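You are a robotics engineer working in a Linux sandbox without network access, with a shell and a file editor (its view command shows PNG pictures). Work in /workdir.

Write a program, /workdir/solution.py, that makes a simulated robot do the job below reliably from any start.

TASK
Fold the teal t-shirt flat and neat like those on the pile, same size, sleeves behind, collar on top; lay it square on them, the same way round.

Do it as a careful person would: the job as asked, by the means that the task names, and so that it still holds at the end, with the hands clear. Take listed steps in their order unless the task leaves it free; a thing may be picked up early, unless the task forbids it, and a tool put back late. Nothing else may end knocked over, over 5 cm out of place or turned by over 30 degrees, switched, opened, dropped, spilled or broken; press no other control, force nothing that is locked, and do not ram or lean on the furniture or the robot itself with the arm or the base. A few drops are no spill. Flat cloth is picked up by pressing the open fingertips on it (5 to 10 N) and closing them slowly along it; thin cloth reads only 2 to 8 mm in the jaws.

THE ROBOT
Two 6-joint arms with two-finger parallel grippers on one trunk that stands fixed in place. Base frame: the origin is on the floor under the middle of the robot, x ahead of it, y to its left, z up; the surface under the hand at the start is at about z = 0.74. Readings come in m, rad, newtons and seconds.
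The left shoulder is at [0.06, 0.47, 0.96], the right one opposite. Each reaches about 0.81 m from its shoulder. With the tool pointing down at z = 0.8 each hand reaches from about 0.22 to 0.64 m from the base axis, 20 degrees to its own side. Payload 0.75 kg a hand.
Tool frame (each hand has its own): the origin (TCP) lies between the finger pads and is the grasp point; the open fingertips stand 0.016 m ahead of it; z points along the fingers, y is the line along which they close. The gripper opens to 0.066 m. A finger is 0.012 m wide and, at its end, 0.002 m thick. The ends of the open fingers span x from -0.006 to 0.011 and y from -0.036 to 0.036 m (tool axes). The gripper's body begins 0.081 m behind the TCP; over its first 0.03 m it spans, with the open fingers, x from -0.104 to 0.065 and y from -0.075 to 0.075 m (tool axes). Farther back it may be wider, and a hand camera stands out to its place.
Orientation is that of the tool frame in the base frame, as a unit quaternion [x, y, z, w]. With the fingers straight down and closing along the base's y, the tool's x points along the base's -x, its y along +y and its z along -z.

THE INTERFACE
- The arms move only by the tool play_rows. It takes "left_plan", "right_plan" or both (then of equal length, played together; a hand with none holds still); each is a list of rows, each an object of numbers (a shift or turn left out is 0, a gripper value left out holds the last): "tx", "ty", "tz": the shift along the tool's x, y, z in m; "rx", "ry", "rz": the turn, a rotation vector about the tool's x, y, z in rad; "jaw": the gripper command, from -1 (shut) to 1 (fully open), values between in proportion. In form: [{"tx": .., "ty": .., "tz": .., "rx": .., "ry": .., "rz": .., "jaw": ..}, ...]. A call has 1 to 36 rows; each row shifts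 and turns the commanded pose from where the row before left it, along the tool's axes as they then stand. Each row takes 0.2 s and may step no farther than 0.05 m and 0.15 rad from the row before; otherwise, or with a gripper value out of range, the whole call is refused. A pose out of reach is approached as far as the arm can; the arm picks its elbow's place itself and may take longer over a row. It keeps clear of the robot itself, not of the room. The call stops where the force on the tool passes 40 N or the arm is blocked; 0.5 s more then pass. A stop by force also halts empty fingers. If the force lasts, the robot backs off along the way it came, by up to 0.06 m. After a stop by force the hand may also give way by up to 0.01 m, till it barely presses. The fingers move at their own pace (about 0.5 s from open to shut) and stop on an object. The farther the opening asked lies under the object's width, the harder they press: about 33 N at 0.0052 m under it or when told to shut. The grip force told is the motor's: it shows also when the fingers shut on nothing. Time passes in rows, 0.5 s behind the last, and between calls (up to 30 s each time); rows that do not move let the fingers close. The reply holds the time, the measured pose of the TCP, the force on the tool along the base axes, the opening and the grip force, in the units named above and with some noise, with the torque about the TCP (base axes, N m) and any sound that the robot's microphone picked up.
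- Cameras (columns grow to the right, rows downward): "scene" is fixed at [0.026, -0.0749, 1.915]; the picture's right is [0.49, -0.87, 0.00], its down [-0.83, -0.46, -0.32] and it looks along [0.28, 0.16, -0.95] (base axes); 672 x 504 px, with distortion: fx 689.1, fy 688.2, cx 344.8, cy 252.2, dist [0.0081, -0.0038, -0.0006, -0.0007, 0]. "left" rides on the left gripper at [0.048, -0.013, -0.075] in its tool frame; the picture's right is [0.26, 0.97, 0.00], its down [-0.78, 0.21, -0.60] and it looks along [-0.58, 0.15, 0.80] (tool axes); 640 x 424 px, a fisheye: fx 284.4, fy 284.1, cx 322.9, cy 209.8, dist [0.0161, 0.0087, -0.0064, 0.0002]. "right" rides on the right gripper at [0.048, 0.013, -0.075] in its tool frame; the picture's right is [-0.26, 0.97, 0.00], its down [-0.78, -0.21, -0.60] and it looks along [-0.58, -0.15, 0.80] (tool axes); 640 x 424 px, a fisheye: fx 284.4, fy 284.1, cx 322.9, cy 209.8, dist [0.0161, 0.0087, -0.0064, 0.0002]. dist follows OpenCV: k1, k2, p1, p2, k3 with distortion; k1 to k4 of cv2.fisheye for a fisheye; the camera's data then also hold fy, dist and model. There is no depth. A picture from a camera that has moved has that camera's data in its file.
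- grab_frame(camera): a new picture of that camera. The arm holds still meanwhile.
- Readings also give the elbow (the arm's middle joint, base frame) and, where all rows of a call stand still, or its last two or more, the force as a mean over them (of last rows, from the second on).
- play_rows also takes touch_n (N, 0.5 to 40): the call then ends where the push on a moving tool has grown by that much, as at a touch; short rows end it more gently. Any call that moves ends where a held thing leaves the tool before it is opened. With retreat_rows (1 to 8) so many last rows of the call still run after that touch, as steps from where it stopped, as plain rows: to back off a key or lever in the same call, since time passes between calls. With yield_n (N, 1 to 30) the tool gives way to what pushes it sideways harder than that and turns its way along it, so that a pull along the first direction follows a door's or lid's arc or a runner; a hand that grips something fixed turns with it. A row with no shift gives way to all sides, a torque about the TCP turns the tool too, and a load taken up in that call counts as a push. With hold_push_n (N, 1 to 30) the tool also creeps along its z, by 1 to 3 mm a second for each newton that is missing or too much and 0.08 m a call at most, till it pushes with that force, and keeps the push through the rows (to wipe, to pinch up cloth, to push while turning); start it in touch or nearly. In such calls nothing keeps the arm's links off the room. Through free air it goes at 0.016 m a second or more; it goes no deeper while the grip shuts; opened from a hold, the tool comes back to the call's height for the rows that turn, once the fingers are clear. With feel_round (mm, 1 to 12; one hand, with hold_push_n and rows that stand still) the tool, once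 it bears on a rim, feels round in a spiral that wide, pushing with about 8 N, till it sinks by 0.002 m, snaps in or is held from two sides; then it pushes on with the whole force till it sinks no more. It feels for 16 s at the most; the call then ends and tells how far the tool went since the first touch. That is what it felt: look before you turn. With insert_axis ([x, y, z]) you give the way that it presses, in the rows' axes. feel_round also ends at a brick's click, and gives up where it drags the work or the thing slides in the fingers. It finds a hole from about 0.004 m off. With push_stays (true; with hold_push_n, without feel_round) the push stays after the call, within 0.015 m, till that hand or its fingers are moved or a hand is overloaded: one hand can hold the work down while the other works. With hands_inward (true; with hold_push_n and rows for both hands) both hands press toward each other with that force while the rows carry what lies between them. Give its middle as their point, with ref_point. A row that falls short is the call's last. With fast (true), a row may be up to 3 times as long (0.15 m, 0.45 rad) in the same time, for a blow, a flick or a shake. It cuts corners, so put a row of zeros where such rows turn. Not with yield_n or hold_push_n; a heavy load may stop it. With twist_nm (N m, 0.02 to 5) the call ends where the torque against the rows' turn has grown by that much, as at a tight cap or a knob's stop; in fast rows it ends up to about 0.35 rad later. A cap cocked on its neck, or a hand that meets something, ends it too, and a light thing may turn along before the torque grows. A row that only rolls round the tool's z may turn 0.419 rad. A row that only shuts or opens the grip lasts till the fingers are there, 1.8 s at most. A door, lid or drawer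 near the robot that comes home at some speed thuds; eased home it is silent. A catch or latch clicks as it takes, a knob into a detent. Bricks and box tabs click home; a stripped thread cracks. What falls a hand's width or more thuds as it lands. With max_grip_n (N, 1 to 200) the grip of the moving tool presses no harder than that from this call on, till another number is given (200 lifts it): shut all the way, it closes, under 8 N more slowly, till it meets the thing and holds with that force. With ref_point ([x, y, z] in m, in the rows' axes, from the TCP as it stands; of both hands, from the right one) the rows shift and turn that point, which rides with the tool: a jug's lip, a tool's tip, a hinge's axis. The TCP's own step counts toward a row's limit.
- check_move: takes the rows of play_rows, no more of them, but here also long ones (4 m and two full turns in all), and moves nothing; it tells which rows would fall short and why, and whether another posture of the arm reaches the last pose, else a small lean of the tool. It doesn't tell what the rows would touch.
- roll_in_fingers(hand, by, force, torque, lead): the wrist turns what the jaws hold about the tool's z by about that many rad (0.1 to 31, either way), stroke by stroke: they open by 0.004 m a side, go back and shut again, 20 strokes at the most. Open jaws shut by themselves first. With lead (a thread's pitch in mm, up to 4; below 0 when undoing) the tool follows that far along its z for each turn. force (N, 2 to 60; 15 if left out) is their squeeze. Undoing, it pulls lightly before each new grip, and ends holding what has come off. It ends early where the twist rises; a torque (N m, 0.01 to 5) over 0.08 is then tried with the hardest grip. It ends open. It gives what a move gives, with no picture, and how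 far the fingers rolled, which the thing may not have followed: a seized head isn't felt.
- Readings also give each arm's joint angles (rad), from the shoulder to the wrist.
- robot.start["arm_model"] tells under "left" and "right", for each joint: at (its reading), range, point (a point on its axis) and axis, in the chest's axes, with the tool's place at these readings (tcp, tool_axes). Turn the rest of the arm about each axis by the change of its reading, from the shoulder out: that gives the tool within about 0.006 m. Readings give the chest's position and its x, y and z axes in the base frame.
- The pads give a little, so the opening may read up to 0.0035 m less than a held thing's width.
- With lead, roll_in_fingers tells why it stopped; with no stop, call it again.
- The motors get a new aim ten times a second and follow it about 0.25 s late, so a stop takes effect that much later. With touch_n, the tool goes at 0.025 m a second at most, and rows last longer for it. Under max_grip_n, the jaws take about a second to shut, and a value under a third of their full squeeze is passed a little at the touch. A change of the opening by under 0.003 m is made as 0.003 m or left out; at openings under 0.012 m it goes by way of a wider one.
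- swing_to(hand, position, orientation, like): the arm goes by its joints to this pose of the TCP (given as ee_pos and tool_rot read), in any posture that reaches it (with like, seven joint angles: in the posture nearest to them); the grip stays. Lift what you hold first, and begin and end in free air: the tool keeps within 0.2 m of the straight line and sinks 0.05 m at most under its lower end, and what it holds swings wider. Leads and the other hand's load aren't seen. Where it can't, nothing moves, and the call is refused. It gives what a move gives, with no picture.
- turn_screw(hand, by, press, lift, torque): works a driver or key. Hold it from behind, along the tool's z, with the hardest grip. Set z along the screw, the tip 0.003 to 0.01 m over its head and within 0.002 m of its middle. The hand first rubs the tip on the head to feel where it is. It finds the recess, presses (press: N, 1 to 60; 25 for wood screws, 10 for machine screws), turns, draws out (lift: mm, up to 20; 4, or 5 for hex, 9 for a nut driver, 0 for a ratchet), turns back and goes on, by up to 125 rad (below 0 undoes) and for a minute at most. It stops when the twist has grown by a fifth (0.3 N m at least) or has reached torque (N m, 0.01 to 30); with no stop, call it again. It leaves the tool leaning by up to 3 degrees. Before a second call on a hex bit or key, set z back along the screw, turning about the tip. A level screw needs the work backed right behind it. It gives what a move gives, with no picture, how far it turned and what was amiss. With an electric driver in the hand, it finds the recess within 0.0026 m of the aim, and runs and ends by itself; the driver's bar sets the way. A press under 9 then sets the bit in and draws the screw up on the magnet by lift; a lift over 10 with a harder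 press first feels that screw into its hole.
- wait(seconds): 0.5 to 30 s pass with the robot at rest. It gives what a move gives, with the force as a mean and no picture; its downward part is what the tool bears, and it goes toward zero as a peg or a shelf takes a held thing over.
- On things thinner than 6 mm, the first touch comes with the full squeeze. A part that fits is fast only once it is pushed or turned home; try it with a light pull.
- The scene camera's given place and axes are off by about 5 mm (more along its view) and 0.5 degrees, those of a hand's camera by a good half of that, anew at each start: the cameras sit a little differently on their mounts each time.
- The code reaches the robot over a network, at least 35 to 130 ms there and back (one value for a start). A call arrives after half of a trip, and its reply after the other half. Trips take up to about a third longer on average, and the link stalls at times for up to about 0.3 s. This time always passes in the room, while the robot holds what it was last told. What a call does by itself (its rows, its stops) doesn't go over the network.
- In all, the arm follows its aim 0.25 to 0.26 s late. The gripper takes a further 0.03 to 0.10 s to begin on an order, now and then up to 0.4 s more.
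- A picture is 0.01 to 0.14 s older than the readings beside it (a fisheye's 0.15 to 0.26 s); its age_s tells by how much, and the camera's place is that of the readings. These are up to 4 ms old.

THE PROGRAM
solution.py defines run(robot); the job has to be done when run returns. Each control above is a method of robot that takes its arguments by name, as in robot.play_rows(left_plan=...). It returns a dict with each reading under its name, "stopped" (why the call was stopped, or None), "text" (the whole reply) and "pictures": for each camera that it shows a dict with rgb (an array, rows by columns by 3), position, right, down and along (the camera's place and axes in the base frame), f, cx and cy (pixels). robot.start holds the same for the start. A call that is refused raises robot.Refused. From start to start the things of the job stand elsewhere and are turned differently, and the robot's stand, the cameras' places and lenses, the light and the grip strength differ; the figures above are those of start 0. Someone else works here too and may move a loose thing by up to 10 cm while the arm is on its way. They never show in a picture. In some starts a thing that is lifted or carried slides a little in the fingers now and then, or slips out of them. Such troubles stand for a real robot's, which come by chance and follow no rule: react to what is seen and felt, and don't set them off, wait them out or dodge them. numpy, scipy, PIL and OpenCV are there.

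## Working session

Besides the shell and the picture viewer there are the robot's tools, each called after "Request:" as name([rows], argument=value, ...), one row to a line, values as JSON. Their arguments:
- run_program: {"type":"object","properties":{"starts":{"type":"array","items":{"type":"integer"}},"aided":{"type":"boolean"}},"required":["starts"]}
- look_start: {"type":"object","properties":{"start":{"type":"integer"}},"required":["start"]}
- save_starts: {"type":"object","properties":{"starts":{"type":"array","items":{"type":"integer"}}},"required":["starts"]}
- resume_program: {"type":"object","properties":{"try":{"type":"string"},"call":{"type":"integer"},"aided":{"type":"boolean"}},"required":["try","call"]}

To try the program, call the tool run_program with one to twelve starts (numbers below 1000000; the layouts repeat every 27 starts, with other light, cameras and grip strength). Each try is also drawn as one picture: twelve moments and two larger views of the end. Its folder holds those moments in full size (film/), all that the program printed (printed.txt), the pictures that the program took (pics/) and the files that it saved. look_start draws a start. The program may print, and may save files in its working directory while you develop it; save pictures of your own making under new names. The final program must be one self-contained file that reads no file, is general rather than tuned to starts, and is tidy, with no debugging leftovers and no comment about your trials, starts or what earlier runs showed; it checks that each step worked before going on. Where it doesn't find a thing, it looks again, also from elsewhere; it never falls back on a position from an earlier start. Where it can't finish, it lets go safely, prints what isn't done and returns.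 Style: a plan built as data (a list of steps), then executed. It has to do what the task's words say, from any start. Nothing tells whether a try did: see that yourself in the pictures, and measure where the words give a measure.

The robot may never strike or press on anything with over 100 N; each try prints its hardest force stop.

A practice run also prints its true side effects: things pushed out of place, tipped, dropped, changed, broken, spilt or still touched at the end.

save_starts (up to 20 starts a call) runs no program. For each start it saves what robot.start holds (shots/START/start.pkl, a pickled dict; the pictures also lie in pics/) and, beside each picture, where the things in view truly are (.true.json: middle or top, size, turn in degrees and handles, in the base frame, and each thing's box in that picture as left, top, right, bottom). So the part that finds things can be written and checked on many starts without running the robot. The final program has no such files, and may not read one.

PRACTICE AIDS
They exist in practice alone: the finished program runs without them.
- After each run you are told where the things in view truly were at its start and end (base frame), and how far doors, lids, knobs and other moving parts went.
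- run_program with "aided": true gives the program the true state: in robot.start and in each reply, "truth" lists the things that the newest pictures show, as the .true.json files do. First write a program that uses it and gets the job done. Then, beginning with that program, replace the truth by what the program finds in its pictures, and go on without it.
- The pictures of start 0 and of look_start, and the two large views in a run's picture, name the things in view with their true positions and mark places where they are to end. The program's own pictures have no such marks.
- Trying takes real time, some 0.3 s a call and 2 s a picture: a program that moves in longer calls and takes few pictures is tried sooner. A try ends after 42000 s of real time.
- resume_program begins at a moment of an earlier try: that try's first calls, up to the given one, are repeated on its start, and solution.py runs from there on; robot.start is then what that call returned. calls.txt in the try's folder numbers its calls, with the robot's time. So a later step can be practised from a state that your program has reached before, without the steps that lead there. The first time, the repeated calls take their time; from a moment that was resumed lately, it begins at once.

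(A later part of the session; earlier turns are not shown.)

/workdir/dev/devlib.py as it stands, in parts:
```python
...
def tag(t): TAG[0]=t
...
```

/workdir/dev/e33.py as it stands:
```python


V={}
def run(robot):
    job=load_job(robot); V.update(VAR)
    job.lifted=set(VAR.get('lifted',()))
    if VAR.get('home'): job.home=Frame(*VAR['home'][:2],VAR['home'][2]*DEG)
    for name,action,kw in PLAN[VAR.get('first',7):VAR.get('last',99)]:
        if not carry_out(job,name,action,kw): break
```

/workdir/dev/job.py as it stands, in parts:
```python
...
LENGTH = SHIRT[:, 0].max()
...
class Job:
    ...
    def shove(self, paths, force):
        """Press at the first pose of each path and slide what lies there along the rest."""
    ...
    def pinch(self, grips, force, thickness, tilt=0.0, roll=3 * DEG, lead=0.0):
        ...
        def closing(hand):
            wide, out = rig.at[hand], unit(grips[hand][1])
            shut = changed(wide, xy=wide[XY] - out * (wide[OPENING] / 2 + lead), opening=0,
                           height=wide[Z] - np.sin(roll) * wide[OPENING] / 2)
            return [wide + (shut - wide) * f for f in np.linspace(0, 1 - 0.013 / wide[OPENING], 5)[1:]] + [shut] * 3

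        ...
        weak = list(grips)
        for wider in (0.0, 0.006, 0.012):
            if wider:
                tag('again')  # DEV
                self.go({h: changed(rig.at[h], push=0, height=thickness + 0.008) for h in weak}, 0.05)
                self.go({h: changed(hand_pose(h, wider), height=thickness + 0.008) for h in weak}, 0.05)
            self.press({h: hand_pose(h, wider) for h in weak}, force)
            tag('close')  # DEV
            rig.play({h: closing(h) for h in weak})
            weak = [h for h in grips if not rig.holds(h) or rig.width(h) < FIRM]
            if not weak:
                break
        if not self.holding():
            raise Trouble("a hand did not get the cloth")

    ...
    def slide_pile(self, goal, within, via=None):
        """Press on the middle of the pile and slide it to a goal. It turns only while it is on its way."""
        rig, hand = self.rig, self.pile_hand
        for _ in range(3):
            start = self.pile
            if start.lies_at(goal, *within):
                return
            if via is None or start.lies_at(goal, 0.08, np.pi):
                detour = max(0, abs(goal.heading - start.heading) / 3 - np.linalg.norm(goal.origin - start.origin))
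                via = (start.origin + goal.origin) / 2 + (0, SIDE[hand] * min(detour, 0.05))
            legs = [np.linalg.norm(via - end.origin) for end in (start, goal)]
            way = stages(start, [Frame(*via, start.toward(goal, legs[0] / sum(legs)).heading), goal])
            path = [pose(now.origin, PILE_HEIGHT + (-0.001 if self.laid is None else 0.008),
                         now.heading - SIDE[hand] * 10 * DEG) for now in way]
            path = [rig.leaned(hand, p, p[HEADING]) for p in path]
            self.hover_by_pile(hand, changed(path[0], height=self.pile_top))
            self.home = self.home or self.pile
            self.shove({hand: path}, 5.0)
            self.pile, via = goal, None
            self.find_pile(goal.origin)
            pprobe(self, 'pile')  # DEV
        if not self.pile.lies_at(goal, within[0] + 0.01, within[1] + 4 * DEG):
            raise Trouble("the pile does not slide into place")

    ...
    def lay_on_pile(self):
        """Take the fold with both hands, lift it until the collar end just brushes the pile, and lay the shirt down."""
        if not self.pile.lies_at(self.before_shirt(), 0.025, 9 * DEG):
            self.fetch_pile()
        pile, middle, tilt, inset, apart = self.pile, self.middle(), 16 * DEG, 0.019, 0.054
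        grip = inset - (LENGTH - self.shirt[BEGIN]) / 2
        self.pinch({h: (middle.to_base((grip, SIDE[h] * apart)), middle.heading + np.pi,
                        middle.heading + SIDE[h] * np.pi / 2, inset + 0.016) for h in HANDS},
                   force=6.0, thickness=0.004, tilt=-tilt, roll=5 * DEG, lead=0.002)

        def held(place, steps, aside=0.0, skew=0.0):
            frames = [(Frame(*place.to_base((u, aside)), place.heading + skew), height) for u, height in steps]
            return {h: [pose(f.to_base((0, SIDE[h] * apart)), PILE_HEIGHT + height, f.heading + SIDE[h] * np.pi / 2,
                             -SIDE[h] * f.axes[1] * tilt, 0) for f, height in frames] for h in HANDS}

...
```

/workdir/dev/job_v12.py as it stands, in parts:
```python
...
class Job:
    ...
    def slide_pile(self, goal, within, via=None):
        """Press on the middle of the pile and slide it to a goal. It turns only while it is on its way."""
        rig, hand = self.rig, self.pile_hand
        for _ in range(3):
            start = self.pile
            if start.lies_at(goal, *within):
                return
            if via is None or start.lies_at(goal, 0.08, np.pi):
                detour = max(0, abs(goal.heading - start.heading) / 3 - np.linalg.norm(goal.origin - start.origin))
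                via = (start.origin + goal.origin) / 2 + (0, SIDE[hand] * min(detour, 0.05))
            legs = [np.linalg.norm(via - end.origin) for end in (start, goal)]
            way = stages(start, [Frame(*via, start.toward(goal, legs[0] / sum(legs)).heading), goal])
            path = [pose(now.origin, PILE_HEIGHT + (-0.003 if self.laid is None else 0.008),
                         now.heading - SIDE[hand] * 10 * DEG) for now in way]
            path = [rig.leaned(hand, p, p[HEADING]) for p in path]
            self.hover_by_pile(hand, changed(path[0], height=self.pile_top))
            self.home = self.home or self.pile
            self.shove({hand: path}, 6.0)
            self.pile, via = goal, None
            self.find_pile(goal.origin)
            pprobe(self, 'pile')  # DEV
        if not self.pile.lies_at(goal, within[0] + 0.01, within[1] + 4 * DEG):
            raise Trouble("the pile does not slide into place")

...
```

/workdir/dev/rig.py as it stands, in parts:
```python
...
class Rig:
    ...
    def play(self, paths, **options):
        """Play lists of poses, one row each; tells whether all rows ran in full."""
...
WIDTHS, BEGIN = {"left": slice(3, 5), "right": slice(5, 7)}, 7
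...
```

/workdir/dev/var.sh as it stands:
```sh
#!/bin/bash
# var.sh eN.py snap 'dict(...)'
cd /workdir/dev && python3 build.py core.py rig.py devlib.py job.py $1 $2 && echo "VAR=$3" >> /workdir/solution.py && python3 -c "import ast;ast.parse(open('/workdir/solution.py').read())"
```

View /workdir/pics/e.png

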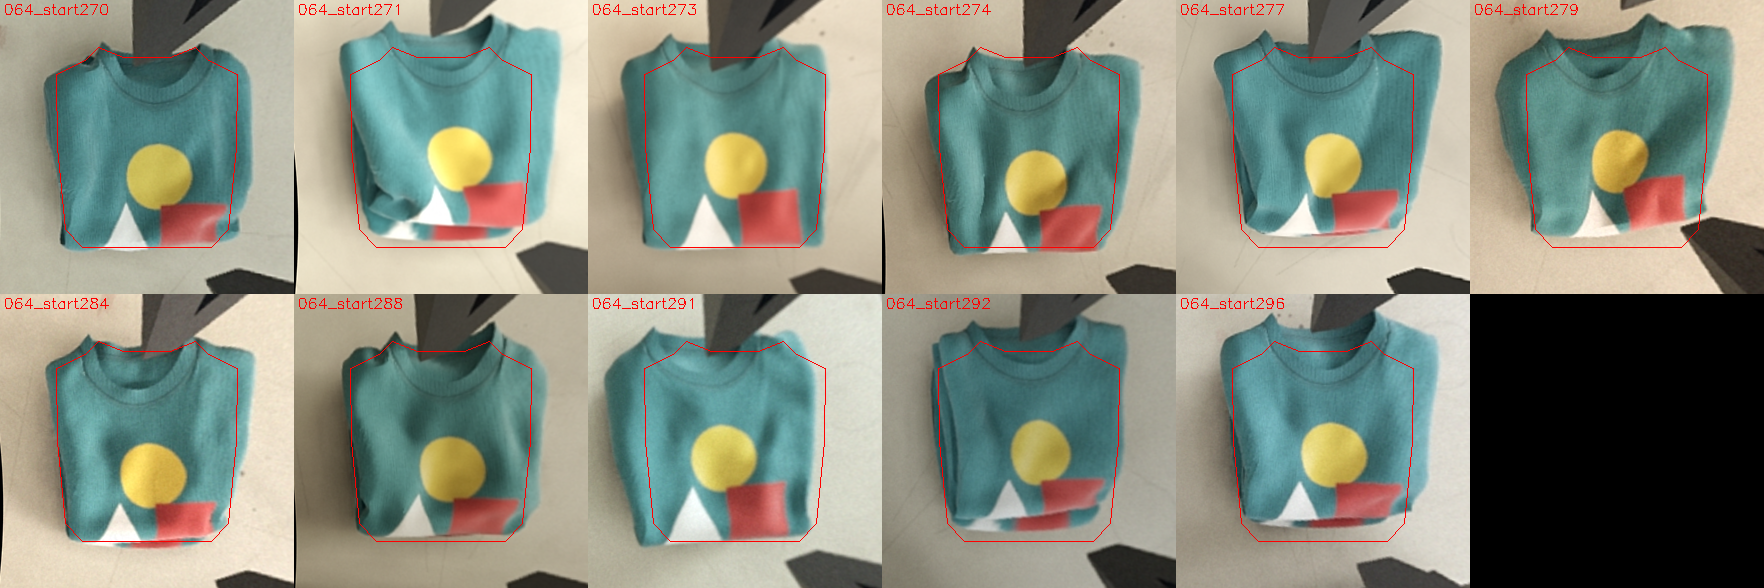

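```bash
cd /workdir/runs; awk '/===== put/{f=1} f' 064_start282/log.txt | grep -E '^(disc|drift|folded|=====)' | head -8; for d in 063_start* 064_start*; do echo "$d $(awk '/===== put/{f=1} f' $d/log.txt | grep -E '^(disc)' | head -3| tr '\n' ' ')"; done; for s in 271 292 296 284; do echo "## $s"; awk '/===== bring/{f=1} /===== put/{f=0} f' 064_start$s/log.txt | grep -E '^(PPROBE|folded|goal|shove|down .* r )' | cut -c1-130; done
```

```text
===== put the pile back in its place 0
disc [ 0.017 -0.039]
drift 0.04237924020083415 87
===== put the pile back in its place 1
folded (0.389,0.029,-15.3)
disc [ 0.016 -0.041]
drift 0.04368065933568307 86
===== put the pile back in its place 2
063_start270 disc [ 0.015 -0.004] disc False 
063_start271 disc [ 0.007 -0.018] disc False disc False 
063_start273 disc [0.016 0.003] disc False 
063_start274 disc [0.005 0.009] disc False 
063_start277 disc [ 0.023 -0.002] disc False disc False 
063_start279 disc [ 0.014 -0.001] disc False 
063_start282 disc [ 0.012 -0.006] disc False 
063_start284 disc [ 0.006 -0.001] disc False 
063_start288 disc [ 0.007 -0.009] disc False 
063_start291 disc [0.012 0.01 ] disc False disc False 
063_start292 disc [ 0.015 -0.015] disc False disc False 
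063_start296 disc [ 0.011 -0.005] disc False disc False 
064_start270 disc [ 0.013 -0.011] disc False 
064_start271 disc [ 0.014 -0.017] disc [ 0.012 -0.031] disc False 
064_start273 disc [ 0.019 -0.01 ] disc False 
064_start274 disc [ 0.009 -0.016] disc False 
064_start277 disc [ 0.018 -0.014] disc False disc False 
064_start279 disc [0.012 0.001] disc False 
064_start282 disc [ 0.017 -0.039] disc [ 0.016 -0.041] disc [ 0.016 -0.041] 
064_start284 disc [ 0.009 -0.014] disc False 
064_start288 disc [ 0.012 -0.022] disc False 
064_start291 disc [ 0.018 -0.009] disc False disc False 
064_start292 disc [ 0.006 -0.019] disc False disc False 
064_start296 disc [ 0.01  -0.012] disc False disc False 
## 271
folded (0.440,-0.395,-30.9)
goal (0.367,0.030,-5.6)
down     t=318/1353 r xy=[ 0.44  -0.395] h=46.0 a=[-21.   1.  -0.] d=[ 0.7  0.3 -1. ] F=[0.8, 0.6, 1.9] w=66.0 g=0
down     t=320/1355 r xy=[ 0.439 -0.396] h=36.7 a=[-21.   0.  -0.] d=[-0.5 -0.6 -2.3] F=[0.4, 1.0, 8.2] w=66.0 g=0
down     t=321/1356 r xy=[ 0.439 -0.395] h=35.2 a=[-20.   0.  -0.] d=[-0.7 -0.  -1.5] F=[-8.5, -1.3, 29.1] w=66.0 g=0
shove    t=328/1369 r xy=[0.377 0.017] h=32.5 a=[ 3.  4. -1.] d=[ 10.  -13.3  -4.2] F=[-4.2, -10.9, 11.4] w=65.5 g=0
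shove    t=330/1373 r xy=[0.368 0.026] h=35.1 a=[ 5.  4. -0.] d=[ 0.9 -4.4 -1.6] F=[6.8, 11.3, 1.0] w=66.0 g=0
folded (0.370,0.028,-5.9)
PPROBE pile (0.369,0.032,-6.0) low(-1,-14,-1) (271,38,-32) (267,-23,-30) (246,20,-35) (246,-29,-20) (303,0,-38) (213,4,-27) top -8
down     t=352/1396 r xy=[ 0.501 -0.039] h=12.2 a=[-96.   7.  16.] d=[ 0.4 -0.2  0.6] F=[-6.5, -6.6, 2.5] w=35.1 g=0
down     t=354/1415 r xy=[ 0.504 -0.035] h=4.2 a=[-96.   7.  16.] d=[2.5 1.7 0.2] F=[-1.1, -0.7, 7.6] w=35.0 g=0
down     t=354/1424 r xy=[ 0.504 -0.035] h=4.2 a=[-96.   7.  16.] d=[2.5 1.7 0.2] F=[-0.2, -1.5, 8.7] w=35.0 g=0
PPROBE held (0.350,0.037,-7.0) low(18,-16,-1) (104,46,-2) (104,-31,-5) (93,4,1) (102,18,9) (119,28,-2) (43,5,24) top 76
PPROBE held (0.350,0.037,-7.0) low(18,-16,-1) (95,38,8) (92,-42,8) (82,-4,5) (88,8,15) (104,18,2) (28,-1,18) top 57
PPROBE held (0.350,0.037,-7.0) low(18,-16,-1) (88,30,11) (81,-51,12) (74,-10,5) (79,-1,17) (98,7,8) (17,-6,14) top 39
folded (0.365,0.019,-10.3)
PPROBE laid (0.350,0.037,-7.0) low(18,-16,-1) (88,32,10) (82,-50,12) (74,-10,5) (80,0,16) (98,9,5) (18,-5,13) top 39
## 292
folded (0.404,-0.408,41.0)
goal (0.376,0.015,-4.3)
down     t=317/1301 r xy=[ 0.405 -0.407] h=47.3 a=[51.  0.  0.] d=[1.5 1.6 0.3] F=[1.7, 0.4, 2.9] w=66.0 g=0
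down     t=319/1302 r xy=[ 0.4   -0.407] h=35.7 a=[51. -0.  0.] d=[-4.   1.7 -3.3] F=[-0.5, -0.4, 3.0] w=66.0 g=0
down     t=319/1303 r xy=[ 0.4   -0.407] h=33.0 a=[51. -1.  0.] d=[-4.1  2.  -2.8] F=[-0.1, 0.6, 2.7] w=66.0 g=0
shove    t=326/1315 r xy=[0.384 0.006] h=33.1 a=[ 5.  1. -1.] d=[ 8.  -8.2 -2.6] F=[-6.3, -11.3, 10.5] w=65.5 g=0
shove    t=328/1318 r xy=[0.381 0.013] h=35.4 a=[ 5.  1. -0.] d=[ 5.2 -1.1 -0.3] F=[4.1, 5.3, 1.8] w=65.8 g=0
folded (0.383,0.009,-5.8)
PPROBE pile (0.388,0.008,-7.0) low(-3,-15,-3) (265,34,-26) (271,-24,-27) (252,14,-35) (226,-32,-20) (290,16,-38) (206,15,-26) top 
down     t=350/1345 r xy=[ 0.515 -0.049] h=13.1 a=[-94.   6.  16.] d=[1.3 0.7 1.4] F=[-8.4, -6.4, 1.5] w=34.6 g=0
down     t=351/1365 r xy=[ 0.516 -0.047] h=3.5 a=[-95.   6.  16.] d=[ 1.8  0.5 -0.5] F=[-3.6, -4.3, 8.0] w=34.6 g=0
down     t=352/1374 r xy=[ 0.516 -0.047] h=3.5 a=[-95.   6.  16.] d=[1.8 0.5 0. ] F=[-3.7, -3.0, 8.4] w=34.6 g=0
PPROBE held (0.370,0.015,-8.0) low(15,-19,-2) (102,18,0) (114,-50,-12) (86,-5,4) (75,-46,21) (115,-1,-8) (41,-4,26) top 79
PPROBE held (0.370,0.015,-8.0) low(15,-19,-2) (89,22,8) (107,-47,0) (75,-2,5) (60,-43,21) (105,2,2) (26,-3,20) top 62
PPROBE held (0.370,0.015,-8.0) low(15,-19,-2) (81,23,10) (101,-48,6) (67,-1,5) (52,-43,21) (98,3,7) (16,-2,14) top 39
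folded (0.386,0.010,-5.4)
PPROBE laid (0.370,0.015,-8.0) low(15,-19,-2) (81,23,10) (101,-48,5) (67,-1,5) (53,-42,21) (99,3,6) (16,-2,13) top 36
## 296
folded (0.343,-0.525,-10.0)
goal (0.380,0.005,-0.1)
down     t=373/1592 r xy=[ 0.343 -0.524] h=46.6 a=[ 0. -0. -0.] d=[ 0.1  0.7 -0.4] F=[2.1, 0.1, 2.1] w=65.9 g=0
down     t=375/1594 r xy=[ 0.342 -0.523] h=37.7 a=[0. 0. 0.] d=[-1.   1.3 -1.3] F=[1.6, 0.8, 7.5] w=65.9 g=0
down     t=376/1595 r xy=[ 0.341 -0.524] h=36.6 a=[0. 0. 0.] d=[-1.7  1.1 -1.2] F=[0.6, -0.2, 5.7] w=65.9 g=0
shove    t=384/1607 r xy=[ 0.389 -0.06 ] h=33.4 a=[ 8.  0. -1.] d=[  8.9 -10.4  -4.4] F=[-3.9, -9.4, 9.7] w=65.6 g=0
shove    t=385/1610 r xy=[ 0.39  -0.005] h=33.3 a=[ 9.  0. -1.] d=[  9.7 -10.7  -4.5] F=[-4.7, -10.1, 8.9] w=65.6 g=0
shove    t=387/1612 r xy=[0.384 0.002] h=35.5 a=[ 9.  1. -1.] d=[ 4.6 -3.7 -2.3] F=[7.0, 10.1, -0.1] w=65.9 g=0
folded (0.386,-0.007,-0.6)
PPROBE pile (0.382,-0.004,-1.0) low(-2,-36,-2) (258,27,-24) (269,-5,-20) (244,0,-26) (238,-28,-17) (291,20,-38) (209,14,-26) top -
down     t=410/1635 r xy=[ 0.52 -0.05] h=12.4 a=[-90.   5.  16.] d=[-0.1  0.4  0.7] F=[-6.3, -6.0, 2.8] w=34.9 g=0
down     t=412/1656 r xy=[ 0.523 -0.046] h=3.1 a=[-90.   6.  16.] d=[ 2.1  1.7 -0.9] F=[2.8, 1.7, 6.8] w=35.0 g=1
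down     t=412/1666 r xy=[ 0.523 -0.046] h=3.2 a=[-90.   6.  16.] d=[2.3 2.1 0.1] F=[0.2, -0.8, 8.1] w=35.0 g=0
PPROBE held (0.373,-0.002,-1.0) low(6,-37,-2) (97,25,6) (106,-47,7) (76,-41,17) (88,-12,14) (113,10,0) (37,-2,26) top 75
PPROBE held (0.373,-0.002,-1.0) low(6,-37,-2) (83,25,9) (92,-49,18) (62,-42,18) (73,-14,16) (100,8,6) (21,-2,20) top 57
PPROBE held (0.373,-0.002,-1.0) low(6,-37,-2) (76,22,9) (79,-52,21) (52,-45,18) (62,-16,16) (91,4,9) (10,-3,14) top 36
folded (0.388,-0.024,4.1)
PPROBE laid (0.373,-0.002,-1.0) low(6,-37,-2) (76,23,9) (81,-50,21) (52,-44,18) (64,-15,14) (91,6,6) (11,-3,14) top 33
## 284
folded (0.510,-0.397,24.0)
goal (0.384,0.003,0.3)
down     t=365/1518 r xy=[ 0.51  -0.397] h=47.1 a=[34.  0. -0.] d=[-0.2  0.3  0.1] F=[0.3, -0.2, 2.2] w=66.0 g=0
down     t=366/1521 r xy=[ 0.507 -0.397] h=35.0 a=[34. -0. -0.] d=[-2.7  0.8 -4. ] F=[1.3, 0.4, 4.9] w=66.0 g=0
down     t=367/1522 r xy=[ 0.507 -0.397] h=33.1 a=[34. -0. -0.] d=[-2.7  0.4 -1.8] F=[-1.1, 0.2, 8.2] w=66.0 g=0
shove    t=374/1533 r xy=[ 0.394 -0.004] h=33.7 a=[ 9.  0. -1.] d=[10.4 -7.  -1.3] F=[-4.6, -9.4, 10.1] w=65.3 g=0
shove    t=376/1536 r xy=[0.39  0.002] h=34.5 a=[10.  1. -0.] d=[ 6.1 -1.4 -0.5] F=[-1.6, -5.8, 5.9] w=65.6 g=0
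folded (0.393,-0.001,-2.3)
PPROBE pile (0.389,0.003,-2.0) low(-7,-30,0) (267,22,-28) (263,0,-27) (245,37,-28) (236,-29,-18) (285,23,-38) (207,13,-26) top -4
down     t=397/1562 r xy=[ 0.524 -0.053] h=12.9 a=[-90.   5.  16.] d=[ 0.2 -1.7  1.3] F=[-5.8, -5.2, 2.5] w=34.7 g=0
down     t=399/1585 r xy=[ 0.526 -0.05 ] h=3.2 a=[-90.   5.  16.] d=[ 0.9 -1.4 -0.8] F=[0.6, 0.1, 7.0] w=34.7 g=0
down     t=399/1595 r xy=[ 0.526 -0.05 ] h=2.6 a=[-90.   5.  16.] d=[ 0.8 -1.5 -0.6] F=[-1.2, -1.8, 8.8] w=34.7 g=0
PPROBE held (0.389,0.003,-2.0) low(-7,-30,0) (90,12,7) (97,-28,10) (88,-1,8) (71,-33,22) (104,7,7) (28,-3,28) top 78
PPROBE held (0.389,0.003,-2.0) low(-7,-30,0) (76,16,11) (81,-24,14) (72,1,10) (55,-29,22) (90,13,12) (10,1,20) top 60
PPROBE held (0.389,0.003,-2.0) low(-7,-30,0) (67,22,13) (74,-18,14) (64,7,10) (46,-23,22) (81,19,13) (0,4,14) top 38
folded (0.396,0.002,-2.6)
PPROBE laid (0.389,0.003,-2.0) low(-7,-30,0) (66,22,12) (74,-19,14) (64,6,10) (45,-24,22) (80,18,13) (0,3,14) top 34
```

```bash
cd /workdir/runs; ls 064_start282/*.pkl | sed -n '68,92p' | xargs -n1 basename | tr '\n' ' '; grep -E '^(PROBE|found)' 064_start282/log.txt | tail -8; for d in 06[34]_start*; do echo "$d $(awk '/===== lay it/{f=1} /===== have/{f=0} f' $d/log.txt | grep -E '^(close|lift) ' | head -4 | sed 's/.* w=/w=/' | tr '\n' ' ')"; done
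```

```text
v058_look_scene.pkl v059_over_left.pkl v060_look_left.pkl v061_look_right.pkl v062_look_scene.pkl v063_over_left.pkl v064_look_left.pkl v065_look_right.pkl v066_look_scene.pkl v067_pile_right.pkl v068_pile_right.pkl v069_over_right.pkl v070_pile_right.pkl v071_pile_right.pkl v072_over_left.pkl v073_over_right.pkl v074_pile_right.pkl v075_pile_right.pkl v076_look_left.pkl v077_look_right.pkl v078_look_scene.pkl v079_pile_right.pkl v080_pile_right.pkl v081_over_right.pkl v082_pile_right.pkl found (0.252,0.006,-1.1) [ 71.  72.  83.  60. -10.] 367 452 stray 0
PROBE lift (8,-31,17) (10,27,19) (190,-52,122) (202,53,120) (246,6,160) top 173
found (0.648,0.027,-177.0) [ 79.  82.  65.  69. 178.] 210 309 stray 0
PROBE half (317,34,12) (311,-27,13) (304,14,5) (286,-44,21) (348,0,2) top 39
found (0.342,0.042,-9.6) [ 75.  80.  62.  76. 175.] 205 291 stray 0
found (0.343,0.003,0.0) [ 68.  83.  62.  74. 174.] 199 296 stray 0
PROBE round (311,35,11) (304,-26,12) (297,13,5) (281,-42,23) (342,4,2) top 34
found (0.334,0.031,-4.5) [ 64.  85.  64.  67. 186.] 180 311 stray 0
063_start270 w=4.7 g=33 w=3.7 g=8 w=4.7 g=33 w=2.2 g=4 
063_start271 w=4.4 g=33 w=4.4 g=8 w=4.1 g=33 w=2.0 g=32 
063_start273 w=6.2 g=9 w=3.7 g=10 w=4.7 g=33 w=2.2 g=5 
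063_start274 w=3.9 g=33 w=4.1 g=8 w=3.4 g=33 w=3.3 g=5 
063_start277 w=3.8 g=28 w=1.9 g=5 w=3.4 g=27 w=0.0 g=0 
063_start279 w=3.8 g=31 w=4.9 g=9 w=3.4 g=31 w=3.2 g=31 
063_start282 w=4.8 g=30 w=2.7 g=30 w=4.8 g=30 w=2.7 g=30 
063_start284 w=4.1 g=33 w=3.7 g=8 w=4.1 g=33 w=3.1 g=6 
063_start288 w=6.2 g=17 w=3.6 g=34 w=5.0 g=33 w=3.1 g=32 
063_start291 w=4.0 g=28 w=5.8 g=6 w=3.8 g=28 w=2.9 g=28 
063_start292 w=6.2 g=18 w=7.5 g=13 w=5.5 g=33 w=4.7 g=33 
063_start296 w=3.4 g=31 w=7.0 g=13 w=3.0 g=31 w=6.6 g=10 
064_start270 w=5.0 g=33 w=4.3 g=33 w=5.0 g=33 w=4.0 g=33 
064_start271 w=3.1 g=33 w=3.2 g=33 w=3.0 g=33 w=3.0 g=33 
064_start273 w=7.4 g=17 w=4.7 g=33 w=6.5 g=14 w=4.7 g=33 
064_start274 w=6.2 g=17 w=6.4 g=10 w=6.0 g=16 w=2.7 g=33 
064_start277 w=3.4 g=27 w=1.9 g=27 w=3.0 g=27 w=1.9 g=27 
064_start279 w=2.7 g=31 w=5.9 g=5 w=2.7 g=31 w=5.1 g=4 
064_start282 w=4.1 g=30 w=4.1 g=5 w=3.7 g=30 w=0.0 g=23 
064_start284 w=6.5 g=15 w=3.1 g=33 w=5.1 g=33 w=2.4 g=33 
064_start288 w=4.8 g=33 w=3.4 g=13 w=4.8 g=33 w=2.4 g=9 
064_start291 w=6.1 g=11 w=6.3 g=10 w=4.3 g=28 w=5.0 g=28 
064_start292 w=6.5 g=14 w=3.9 g=9 w=4.9 g=33 w=2.6 g=4 
064_start296 w=5.9 g=19 w=1.9 g=31 w=5.0 g=31 w=1.9 g=31 
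```

```bash
cd /workdir/runs; cat > ../dev/layg.py <<'EOF'
import sys,re
for d in sys.argv[1:]:
    L=open(d+'/log.txt').read()
    if '===== lay it' not in L: continue
    L=L[L.index('===== lay it'):].split('\n'); out=[d[:3]+'_'+d.split('start')[1]]
    for h in 'lr':
        def get(tag): return [l for l in L if re.match(tag+r'\s+t=\S+ '+h,l)]
        dn,cl,li=get('down')[2],get('close')[0],get('lift')[0]
        f=lambda l:(float(re.search(r' h=(\S+)',l)[1]),eval(re.search(r'F=(\[[^]]*\])',l)[1])[2],float(re.search(r' w=(\S+)',l)[1]),float(re.search(r' g=(\S+)',l)[1]),re.search(r'd=(\[[^]]*\])',l)[1])
        a,b,c=f(dn),f(cl),f(li); out.append('| %s h%4.1f F%4.1f -> h%4.1f F%4.1f d%-17s w%.1f g%2d -> w%.1f g%2d'%(h,a[0],a[1],b[0],b[1],b[4],b[2],b[3],c[2],c[3]))
    print(' '.join(out))
EOF
python3 ../dev/layg.py 06[34]_start*; python3 ../dev/vm.py 4 crop=0.46,0.74,-0.12,0.16 z=0.765 064_start282/v064_look_left.pkl:o 064_start282/v065_look_right.pkl:o 064_start282/v076_look_left.pkl:o 064_start282/v077_look_right.pkl:o 064_start282/v072_over_left.pkl 064_start282/v073_over_right.pkl $(ls 064_start282/v*_pile_right.pkl | tail -3 | head -2)
```

```text
063_270 | l h 3.5 F10.0 -> h 5.7 F12.8 d[-1.1 -4.1  3.8]  w4.7 g33 -> w4.7 g33 | r h 4.5 F10.0 -> h 4.2 F12.3 d[-4.6  4.7  1.7]  w3.7 g 8 -> w2.2 g 4
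063_271 | l h 3.6 F 9.6 -> h 5.0 F11.1 d[-1.2 -5.6  3. ]  w4.4 g33 -> w4.1 g33 | r h 5.3 F 9.2 -> h 5.4 F12.0 d[-3.8  6.9  2.9]  w4.4 g 8 -> w2.0 g32
063_273 | l h 5.3 F 8.4 -> h 4.8 F10.7 d[-1.4 -4.5  2.4]  w6.2 g 9 -> w4.7 g33 | r h 5.5 F 9.1 -> h 6.2 F12.1 d[-4.2  8.1  3.7]  w3.7 g10 -> w2.2 g 5
063_274 | l h 5.7 F11.6 -> h 7.0 F12.6 d[-1.3 -4.6  4.5]  w3.9 g33 -> w3.4 g33 | r h 3.6 F 9.5 -> h 5.5 F10.8 d[-3.3  5.2  3. ]  w4.1 g 8 -> w3.3 g 5
063_277 | l h 4.2 F10.0 -> h 5.5 F12.7 d[ 0.5 -4.8  3.1]  w3.8 g28 -> w3.4 g27 | r h 5.1 F10.7 -> h 5.8 F13.1 d[-3.2  5.1  3.6]  w1.9 g 5 -> w0.0 g 0
063_279 | l h 4.3 F 8.6 -> h 4.0 F11.2 d[-3.6 -4.3  1.5]  w3.8 g31 -> w3.4 g31 | r h 5.2 F10.8 -> h 7.0 F11.9 d[-4.7  7.9  4.5]  w4.9 g 9 -> w3.2 g31
063_282 | l h 3.4 F 7.8 -> h 4.1 F10.6 d[-4.  -5.   1.6]  w4.8 g30 -> w4.8 g30 | r h 4.0 F 8.8 -> h 3.5 F10.6 d[-5.2  5.8  1.1]  w2.7 g30 -> w2.7 g30
063_284 | l h 6.6 F10.1 -> h 8.7 F12.4 d[-1.9 -5.5  6.2]  w4.1 g33 -> w4.1 g33 | r h 3.8 F11.0 -> h 6.0 F13.2 d[-2.3  4.8  3.5]  w3.7 g 8 -> w3.1 g 6
063_288 | l h 4.5 F 9.1 -> h 5.1 F12.0 d[-2.1 -2.9  2.6]  w6.2 g17 -> w5.0 g33 | r h 3.5 F11.1 -> h 4.6 F12.7 d[-3.5  7.4  2.1]  w3.6 g34 -> w3.1 g32
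063_291 | l h 2.9 F 9.5 -> h 3.0 F10.7 d[-2.2 -6.   1.1]  w4.0 g28 -> w3.8 g28 | r h 5.6 F12.1 -> h 7.0 F15.6 d[-1.6  4.5  4.5]  w5.8 g 6 -> w2.9 g28
063_292 | l h 1.6 F 9.2 -> h 2.3 F12.2 d[-1.  -4.1  1.6]  w6.2 g18 -> w5.5 g33 | r h 3.7 F 7.7 -> h 3.8 F12.4 d[-3.5  5.8  1.6]  w7.5 g13 -> w4.7 g33
063_296 | l h 5.6 F 9.5 -> h 5.8 F12.8 d[-1.6 -4.3  3.4]  w3.4 g31 -> w3.0 g31 | r h 3.8 F 9.3 -> h 3.4 F12.2 d[-5.   7.3  1.1]  w7.0 g13 -> w6.6 g10
064_270 | l h 3.6 F10.5 -> h 4.9 F12.8 d[-2.4 -3.8  3.1]  w5.0 g33 -> w5.0 g33 | r h 2.2 F 9.2 -> h 3.2 F11.6 d[-4.7  5.1  2.7]  w4.3 g33 -> w4.0 g33
064_271 | l h 3.8 F 9.9 -> h 4.0 F12.5 d[-1.6 -5.3  1.7]  w3.1 g33 -> w3.0 g33 | r h 4.2 F 8.7 -> h 6.7 F 9.3 d[-2.9  8.9  4.2]  w3.2 g33 -> w3.0 g33
064_273 | l h 4.8 F10.0 -> h 6.0 F13.1 d[-0.1 -3.6  3.5]  w7.4 g17 -> w6.5 g14 | r h 4.4 F11.4 -> h 6.6 F11.7 d[-4.5  8.1  4.1]  w4.7 g33 -> w4.7 g33
064_274 | l h 5.7 F12.1 -> h 7.2 F14.1 d[-3.3 -5.8  4.8]  w6.2 g17 -> w6.0 g16 | r h 3.8 F 9.9 -> h 5.1 F12.2 d[-1.3  4.5  3.3]  w6.4 g10 -> w2.7 g33
064_277 | l h 4.4 F10.4 -> h 4.3 F12.5 d[-1.  -3.5  2.1]  w3.4 g27 -> w3.0 g27 | r h 3.8 F 9.2 -> h 3.3 F11.3 d[-3.1  4.4  0.8]  w1.9 g27 -> w1.9 g27
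064_279 | l h 3.4 F 8.9 -> h 3.2 F10.9 d[-3.3 -5.1  1.1]  w2.7 g31 -> w2.7 g31 | r h 8.1 F10.6 -> h 9.0 F13.8 d[-4.1  8.1  6.5]  w5.9 g 5 -> w5.1 g 4
064_282 | l h 3.2 F10.6 -> h 3.5 F12.0 d[-3.9 -4.8  1.9]  w4.1 g30 -> w3.7 g30 | r h 4.4 F 7.4 -> h 4.2 F11.7 d[-4.4  4.3  1.8]  w4.1 g 5 -> w0.0 g23
064_284 | l h 6.9 F10.8 -> h 7.0 F13.5 d[ 0.  -2.9  4.5]  w6.5 g15 -> w5.1 g33 | r h 2.6 F 8.8 -> h 3.8 F11.3 d[-3.   3.5  2.2]  w3.1 g33 -> w2.4 g33
064_288 | l h 4.6 F 8.2 -> h 5.7 F12.3 d[-2.  -4.2  3.2]  w4.8 g33 -> w4.8 g33 | r h 3.3 F 8.6 -> h 3.9 F11.6 d[-3.2  5.9  2.3]  w3.4 g13 -> w2.4 g 9
064_291 | l h 3.3 F10.4 -> h 4.1 F12.0 d[-3.8 -6.   3.4]  w6.1 g11 -> w4.3 g28 | r h 5.0 F10.8 -> h 4.6 F14.2 d[-1.3  7.4  2.1]  w6.3 g10 -> w5.0 g28
064_292 | l h 1.9 F 8.8 -> h 2.5 F12.1 d[-2.5 -2.6  0.8]  w6.5 g14 -> w4.9 g33 | r h 3.5 F 8.4 -> h 3.5 F11.7 d[-3.7  3.9  1.6]  w3.9 g 9 -> w2.6 g 4
064_296 | l h 5.2 F10.6 -> h 7.0 F13.5 d[-2.1 -5.4  4.5]  w5.9 g19 -> w5.0 g31 | r h 3.2 F 8.1 -> h 2.8 F 8.9 d[-4.7  6.8  1.2]  w1.9 g31 -> w1.9 g31
```

View /workdir/pics/m.png

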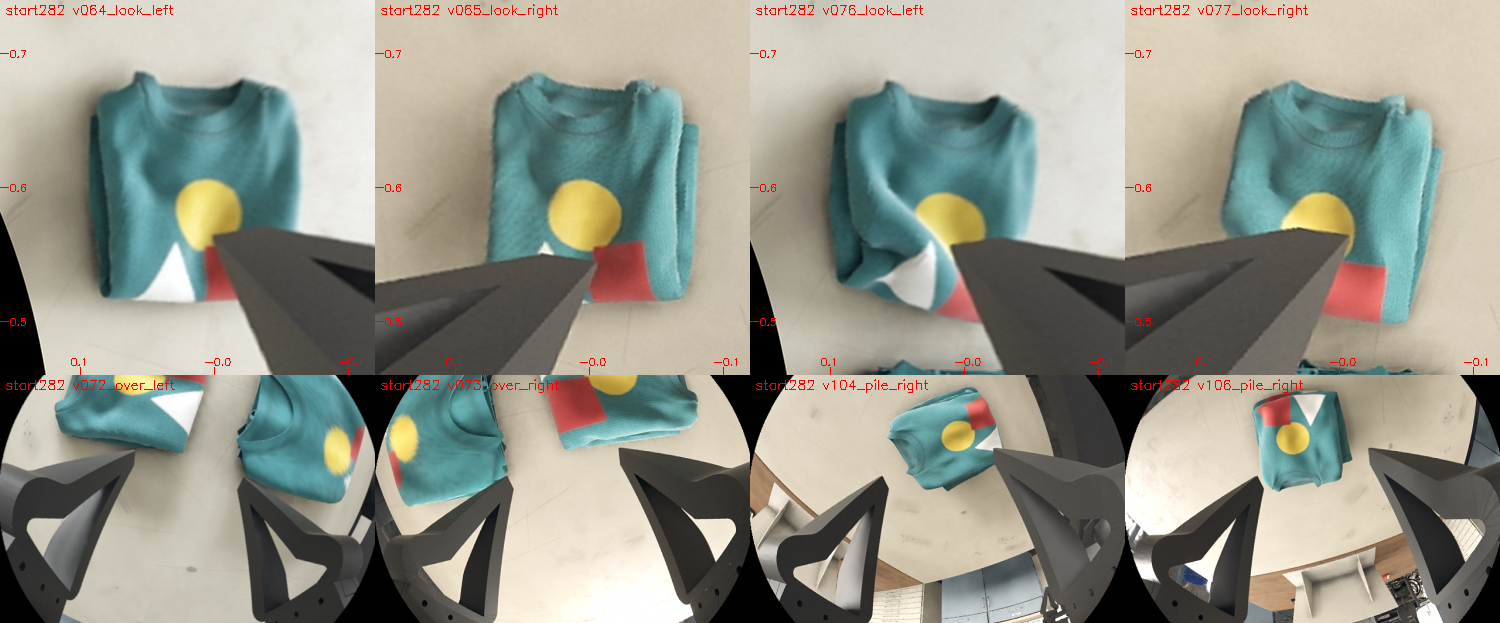

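```bash
cd /workdir; grep -l max_grip_n dev/*.py runs/*/solution.py 2>/dev/null | head; cd runs; grep -n "SNAP" 064_start282/log.txt 063_start277/log.txt 064_start279/log.txt| grep -E "fetch|turn"; for s in 064_start282 063_start277 064_start279; do c=$(grep "SNAP fetch_pile" $s/log.txt | awk '{print $3}'); awk -v c=$c '$1 ~ /^[0-9]+$/ && $2>c-3 && $2<c+4' $s/calls.txt | cut -c1-110; echo; done; python3 - <<'EOF'
import re,glob,collections
# every close in every step: width, force, and whether that attempt slipped
S=collections.defaultdict(list)
for d in sorted(glob.glob('/workdir/runs/0[456]*_start*')):
    try: L=open(d+'/log.txt').read()
    except: continue
    for part in L.split('===== ')[1:]:
        name=part.split('\n')[0][:14]; lines=part.split('\n'); slip=re.search(r'\((left|right) hand\): the held thing left',part)
        for h in 'lr':
            c=[l for l in lines if re.match(r'close\s+t=\S+ '+h,l)]
            if c:
                w,g=float(re.search(r' w=(\S+)',c[-1])[1]),float(re.search(r' g=(\S+)',c[-1])[1])
                S[name,g<12].append((w,g,bool(slip and slip[1][0]==h),d[-12:]))
for k,v in sorted(S.items()): print(k,len(v),[(x[0],x[1],x[3]) for x in v if x[2]])
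EOF
```

```text
064_start282/log.txt:241:SNAP turn_round 345.8
064_start282/log.txt:267:SNAP fetch_pile 383.3
063_start277/log.txt:223:SNAP turn_round 333.1
063_start277/log.txt:250:SNAP fetch_pile 371.3
063_start277/log.txt:416:SNAP return_pile 602.0
064_start279/log.txt:225:SNAP turn_round 343.9
064_start279/log.txt:252:SNAP fetch_pile 384.2
064_start279/log.txt:338:SNAP return_pile 512.3
267 383.3 s play_rows

250 371.3 s play_rows

250 384.2 s play_rows

("flap1 0 {'firs", False) 14 []
("flap1 0 {'firs", True) 34 [(1.6, 4.0, '/040_start22')]
("flap1 1 {'firs", True) 2 []
("flap2 0 {'firs", False) 15 []
("flap2 0 {'firs", True) 31 []
('fold the other', False) 18 []
('fold the other', True) 52 []
('fold the shirt', False) 9 []
('fold the shirt', True) 61 []
('fold the side ', False) 24 []
('fold the side ', True) 50 [(2.3, 6.0, '/049_start17')]
("half 0 {'swing", False) 3 []
("half 0 {'swing", True) 21 []
('half 0 {}', False) 1 []
('half 0 {}', True) 21 []
('lay it on the ', False) 51 []
('lay it on the ', True) 27 [(1.9, 5.0, '063_start277'), (4.1, 5.0, '064_start282')]
("onpile 0 {'hig", False) 24 []
("onpile 0 {'hig", True) 22 []
```

```bash
cd /workdir/dev; python3 - <<'EOF'
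s=open('job.py').read()
s=s.replace("PILE_HEIGHT + (-0.001 if self.laid is None else 0.008)","PILE_HEIGHT + (-0.003 if self.laid is None else 0.008)")
s=s.replace("self.shove({hand: path}, 5.0)","self.shove({hand: path}, 6.0)")
s=s.replace("""            rig.play({h: closing(h) for h in weak})
""","""            rig.play({h: closing(h) for h in weak}, **V.get('close', {}))
            for o in V.get('more', ()): tag('more'); rig.play({h: [rig.at[h]] * 4 for h in weak}, **o)  # DEV
""")
open('job.py','w').write(s)
EOF
./var.sh e33.py ../runs/064_start282/snap_fetch_pile.pkl "dict(home=(0.508,-0.291,-30),first=7,last=9,more=[{},dict(max_grip_n=25),dict(max_grip_n=200)])"
```

```text
(no output)
```

Request:
resume_program(try="064_start282", call=267, aided=true)

```text
start 282: the program ran to its end; ended at 596 s after 153 calls; force stops 0; side effects: club pile was pushed out of place; picture: runs/065_start282/film.png
truly, at the start (base frame, m): teal t-shirt middle [0.427, 0.051, 0.742], its own corners (two of the hem, then the upper outer ends) [[0.263, -0.105, 0.742], [0.229, 0.162, 0.745], [0.487, 0.27, 0.743], [0.54, -0.145, 0.743]], the middle of its top edge [0.586, 0.072, 0.742], 100% lying open; folded teal t-shirt middle [0.509, -0.287, 0.77], turned -121.0 degrees; folded teal t-shirt middle [0.501, -0.292, 0.75], turned -124.0 degrees
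truly, at the end (base frame, m): teal t-shirt middle [0.4, 0.028, 0.792], its own corners (two of the hem, then the upper outer ends) [[0.454, 0.089, 0.785], [0.467, -0.028, 0.793], [0.474, 0.004, 0.785], [0.459, 0.005, 0.795]], the middle of its top edge [0.494, 0.02, 0.778], 32% lying open; folded teal t-shirt middle [0.397, 0.031, 0.77], turned -94.0 degrees; folded teal t-shirt middle [0.393, 0.017, 0.75], turned -97.0 degrees
Trying to lay it on the pile: a hand did not get the cloth.
Trying to lay it on the pile: the cloth slipped from a hand.
```

```bash
cd /workdir/runs; d=$(ls -d 0*_start* | tail -1); echo $d; grep -E '^(close|more|lift|lay |     \||TROUB|PPROBE laid)' $d/log.txt | cut -c1-170
```

```text
065_start282
close    t=398/885 l xy=[0.534 0.055] h=4.0 a=[ 89.   5. -16.] d=[-3.5 -6.3  2.3] F=[-8.8, 5.5, 12.4] w=4.1 g=30
close    t=398/885 r xy=[ 0.533 -0.042] h=3.8 a=[-89.   5.  16.] d=[-3.8  3.8  1.8] F=[-8.9, -6.1, 12.1] w=3.1 g=4
more     t=400/906 l xy=[0.534 0.055] h=3.9 a=[ 89.   5. -16.] d=[-3.8 -6.   2.2] F=[-7.9, 5.4, 12.0] w=4.1 g=30
more     t=400/906 r xy=[ 0.533 -0.042] h=3.8 a=[-89.   5.  16.] d=[-3.8  3.8  1.8] F=[-7.5, -5.3, 12.1] w=3.1 g=5
more     t=401/923 l xy=[0.534 0.055] h=3.6 a=[ 89.   5. -16.] d=[-3.8 -6.1  1.9] F=[-7.4, 4.9, 12.2] w=4.1 g=30
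more     t=401/923 r xy=[ 0.534 -0.043] h=4.5 a=[-89.   5.  16.] d=[-2.5  3.2  2.5] F=[-5.1, -4.4, 10.8] w=0.0 g=24
more     t=402/937 l xy=[0.534 0.055] h=3.6 a=[ 89.   5. -16.] d=[-3.8 -6.1  1.9] F=[-7.4, 4.4, 12.1] w=4.1 g=30
more     t=402/937 r xy=[ 0.534 -0.043] h=4.5 a=[-89.   5.  16.] d=[-2.5  3.2  2.5] F=[-7.0, -3.5, 10.7] w=0.0 g=24
close    t=411/1023 r xy=[ 0.537 -0.042] h=3.7 a=[-90.   5.  16.] d=[-3.1  4.4  1.5] F=[-8.8, -6.5, 8.8] w=0.0 g=23
more     t=412/1038 r xy=[ 0.537 -0.041] h=4.1 a=[-90.   5.  16.] d=[-3.1  4.9  1.9] F=[-9.2, -5.2, 9.5] w=0.0 g=24
more     t=414/1052 r xy=[ 0.537 -0.042] h=4.1 a=[-90.   5.  16.] d=[-2.2  3.9  1.9] F=[-7.6, -4.1, 8.7] w=0.0 g=24
more     t=415/1064 r xy=[ 0.537 -0.042] h=4.1 a=[-90.   5.  16.] d=[-2.2  3.9  1.9] F=[-6.9, -5.5, 9.1] w=0.0 g=24
close    t=424/1146 r xy=[ 0.539 -0.041] h=4.7 a=[-89.   5.  16.] d=[-3.4  5.2  3.2] F=[-8.0, -6.2, 10.2] w=0.0 g=24
more     t=425/1160 r xy=[ 0.539 -0.041] h=4.7 a=[-89.   5.  16.] d=[-3.4  5.2  3.2] F=[-7.3, -6.3, 9.2] w=0.0 g=23
more     t=426/1174 r xy=[ 0.539 -0.041] h=4.1 a=[-89.   5.  16.] d=[-3.3  5.2  2.6] F=[-7.6, -4.9, 10.0] w=0.0 g=24
more     t=428/1186 r xy=[ 0.539 -0.041] h=4.1 a=[-89.   5.  16.] d=[-3.3  5.2  2.6] F=[-6.7, -4.2, 9.4] w=0.0 g=23
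TROUBLE a hand did not get the cloth
more     t=429/1197 l xy=[0.535 0.056] h=5.3 a=[ 89.   5. -16.] d=[-2.3 -5.3 -0.4] F=[6.0, -4.9, -0.6] w=3.7 g=30
more     t=429/1197 r xy=[ 0.541 -0.042] h=6.7 a=[-89.   5.  16.] d=[-1.7  4.3  1.2] F=[-1.2, 0.1, -1.5] w=0.0 g=24
more     t=430/1206 l xy=[0.538 0.059] h=5.2 a=[ 90.   5. -16.] d=[ 0.1 -2.3 -0.5] F=[7.9, -7.3, -1.5] w=29.9 g=0
more     t=430/1206 r xy=[ 0.542 -0.043] h=6.7 a=[-90.   5.  16.] d=[-0.8  3.3  1.2] F=[2.5, 2.9, -1.8] w=29.9 g=0
close    t=472/1276 l xy=[0.553 0.056] h=2.5 a=[ 91.   5. -16.] d=[-3.2 -5.6  1.5] F=[-9.3, 7.0, 12.2] w=4.4 g=30
close    t=472/1276 r xy=[ 0.554 -0.045] h=0.9 a=[-88.   4.  19.] d=[-3.8  1.   0.5] F=[-9.6, -5.4, 11.5] w=2.7 g=6
more     t=473/1292 l xy=[0.553 0.055] h=3.2 a=[ 91.   5. -16.] d=[-2.9 -6.1  2.2] F=[-8.2, 5.0, 11.4] w=4.4 g=30
more     t=473/1292 r xy=[ 0.554 -0.044] h=1.6 a=[-88.   4.  19.] d=[-3.3  1.3  1.1] F=[-8.7, -5.3, 11.2] w=2.7 g=6
more     t=474/1308 l xy=[0.553 0.055] h=3.2 a=[ 91.   5. -16.] d=[-2.9 -6.1  2.2] F=[-7.5, 4.9, 12.2] w=4.4 g=30
more     t=474/1308 r xy=[ 0.554 -0.044] h=1.6 a=[-88.   4.  19.] d=[-3.3  1.3  1.1] F=[0.4, 0.1, 10.8] w=1.7 g=30
more     t=476/1325 l xy=[0.553 0.055] h=3.2 a=[ 91.   5. -16.] d=[-2.9 -6.1  2.2] F=[-6.9, 4.6, 12.7] w=4.4 g=30
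more     t=476/1325 r xy=[ 0.554 -0.044] h=1.6 a=[-88.   4.  19.] d=[-3.3  1.3  1.1] F=[-0.5, 0.2, 12.0] w=1.7 g=30
lift     t=477/1344 l xy=[0.548 0.064] h=57.1 a=[ 92.   3. -19.] d=[  3.8   1.8 -22.9] F=[-2.8, 3.0, 0.2] w=4.1 g=30
lift     t=477/1344 r xy=[ 0.552 -0.047] h=56.6 a=[-89.   6.  22.] d=[  4.8  -1.  -23.4] F=[5.5, 2.8, -0.3] w=0.0 g=23
     | stopped in row 5 (right hand): the held thing left the tool; the commanded pose is now the measured one
lift     t=479/1356 l xy=[0.558 0.06 ] h=5.5 a=[ 92.   8. -19.] d=[ 1.8 -1.   4.4] F=[2.3, -0.8, 13.1] w=4.1 g=30
lift     t=479/1356 r xy=[ 0.557 -0.045] h=0.2 a=[-88.   9.  23.] d=[-1.   0.4 -0.2] F=[3.0, 1.6, 11.0] w=0.0 g=23
TROUBLE the cloth slipped from a hand
lift     t=480/1366 l xy=[0.557 0.06 ] h=8.8 a=[ 92.   8. -18.] d=[ 0.9 -1.   3.8] F=[5.0, -2.4, 1.2] w=4.1 g=30
lift     t=480/1366 r xy=[ 0.556 -0.046] h=2.4 a=[-89.   8.  23.] d=[-1.8 -0.9 -2.1] F=[9.6, 6.9, -2.5] w=0.0 g=24
lift     t=481/1375 l xy=[0.555 0.061] h=6.2 a=[ 92.   8. -18.] d=[-1.2 -0.8  1.1] F=[7.4, -5.1, -1.7] w=29.9 g=0
lift     t=481/1375 r xy=[ 0.556 -0.046] h=3.5 a=[-88.   9.  23.] d=[-1.4 -0.5 -0.9] F=[6.5, 5.1, -0.9] w=29.9 g=0
close    t=556/1480 l xy=[0.558 0.067] h=0.7 a=[ 87.   4. -17.] d=[-0.8 -5.7  1.4] F=[-8.3, 7.0, 13.8] w=4.4 g=7
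close    t=556/1480 r xy=[ 0.542 -0.031] h=2.6 a=[-92.   6.  17.] d=[-4.4  3.8  1.2] F=[-9.1, -6.2, 10.8] w=3.1 g=6
more     t=557/1497 l xy=[0.559 0.066] h=1.4 a=[ 87.   4. -17.] d=[-0.4 -6.   2.1] F=[-8.6, 5.5, 12.8] w=4.4 g=8
more     t=557/1497 r xy=[ 0.542 -0.031] h=2.6 a=[-92.   6.  17.] d=[-4.4  3.8  1.2] F=[-9.4, -5.6, 9.7] w=3.1 g=6
more     t=558/1511 l xy=[0.559 0.066] h=1.4 a=[ 87.   4. -17.] d=[-0.4 -6.   2.1] F=[-5.5, 3.1, 11.1] w=3.1 g=30
more     t=558/1511 r xy=[ 0.542 -0.032] h=1.6 a=[-92.   6.  17.] d=[-4.5  3.2  0.2] F=[-3.7, -2.2, 10.5] w=1.7 g=30
more     t=560/1526 l xy=[0.559 0.067] h=1.4 a=[ 87.   4. -17.] d=[ 0.4 -5.   2.1] F=[-4.5, 2.6, 11.0] w=3.1 g=30
more     t=560/1526 r xy=[ 0.542 -0.032] h=1.6 a=[-92.   6.  17.] d=[-4.5  3.2  0.2] F=[-4.2, -2.1, 11.2] w=1.7 g=30
lift     t=561/1542 l xy=[0.546 0.074] h=75.4 a=[ 87.   1. -18.] d=[ 2.   0.2 -4.6] F=[1.7, -1.5, -3.2] w=3.1 g=30
lift     t=561/1542 r xy=[ 0.535 -0.034] h=77.0 a=[-93.   5.  20.] d=[-2.6  0.1 -3. ] F=[3.3, 2.0, -3.1] w=1.7 g=30
lay      t=568/1590 l xy=[0.365 0.085] h=104.7 a=[ 87.  -1. -16.] d=[-0.1  0.9  2.7] F=[5.6, -5.5, -1.8] w=3.1 g=30
lay      t=568/1590 r xy=[ 0.359 -0.026] h=102.2 a=[-94.   1.  16.] d=[ 0.5 -2.   0.2] F=[5.9, 6.6, -1.1] w=1.7 g=30
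lay      t=572/1629 l xy=[0.341 0.086] h=83.9 a=[ 87.  -1. -16.] d=[-0.7  0.2  1.9] F=[4.6, -4.8, -2.7] w=3.1 g=30
lay      t=572/1629 r xy=[ 0.34  -0.023] h=84.7 a=[-93.   1.  16.] d=[ 2.6 -0.3  2.7] F=[3.1, 3.7, -1.6] w=1.7 g=29
lay      t=576/1667 l xy=[0.328 0.087] h=61.1 a=[ 87.  -0. -16.] d=[-0.   0.4  3.1] F=[1.5, -0.2, 2.7] w=3.1 g=30
lay      t=576/1667 r xy=[ 0.326 -0.022] h=59.1 a=[-92.   1.  16.] d=[ 2.5 -0.7  1.1] F=[0.7, 0.6, 2.0] w=1.7 g=30
PPROBE laid (0.397,0.031,-4.0) low(-3,-14,-3) (52,61,5) (73,-53,13) (78,-21,5) (63,-21,15) (97,-4,-2) (3,-2,12) top 38
```

```bash
cd /workdir/dev; python3 - <<'EOF'
s=open('job.py').read()
s=s.replace("""        grip = inset - (LENGTH - self.shirt[BEGIN]) / 2
""","""        inset, apart = V.get('inset', inset), V.get('apart', apart)  # DEV
        grip = inset - (LENGTH - self.shirt[BEGIN]) / 2
""")
open('job.py','w').write(s)
EOF
./var.sh e33.py ../runs/064_start282/snap_fetch_pile.pkl "dict(home=(0.508,-0.291,-30),first=7,last=9,inset=0.025)"
```

```text
(no output)
```

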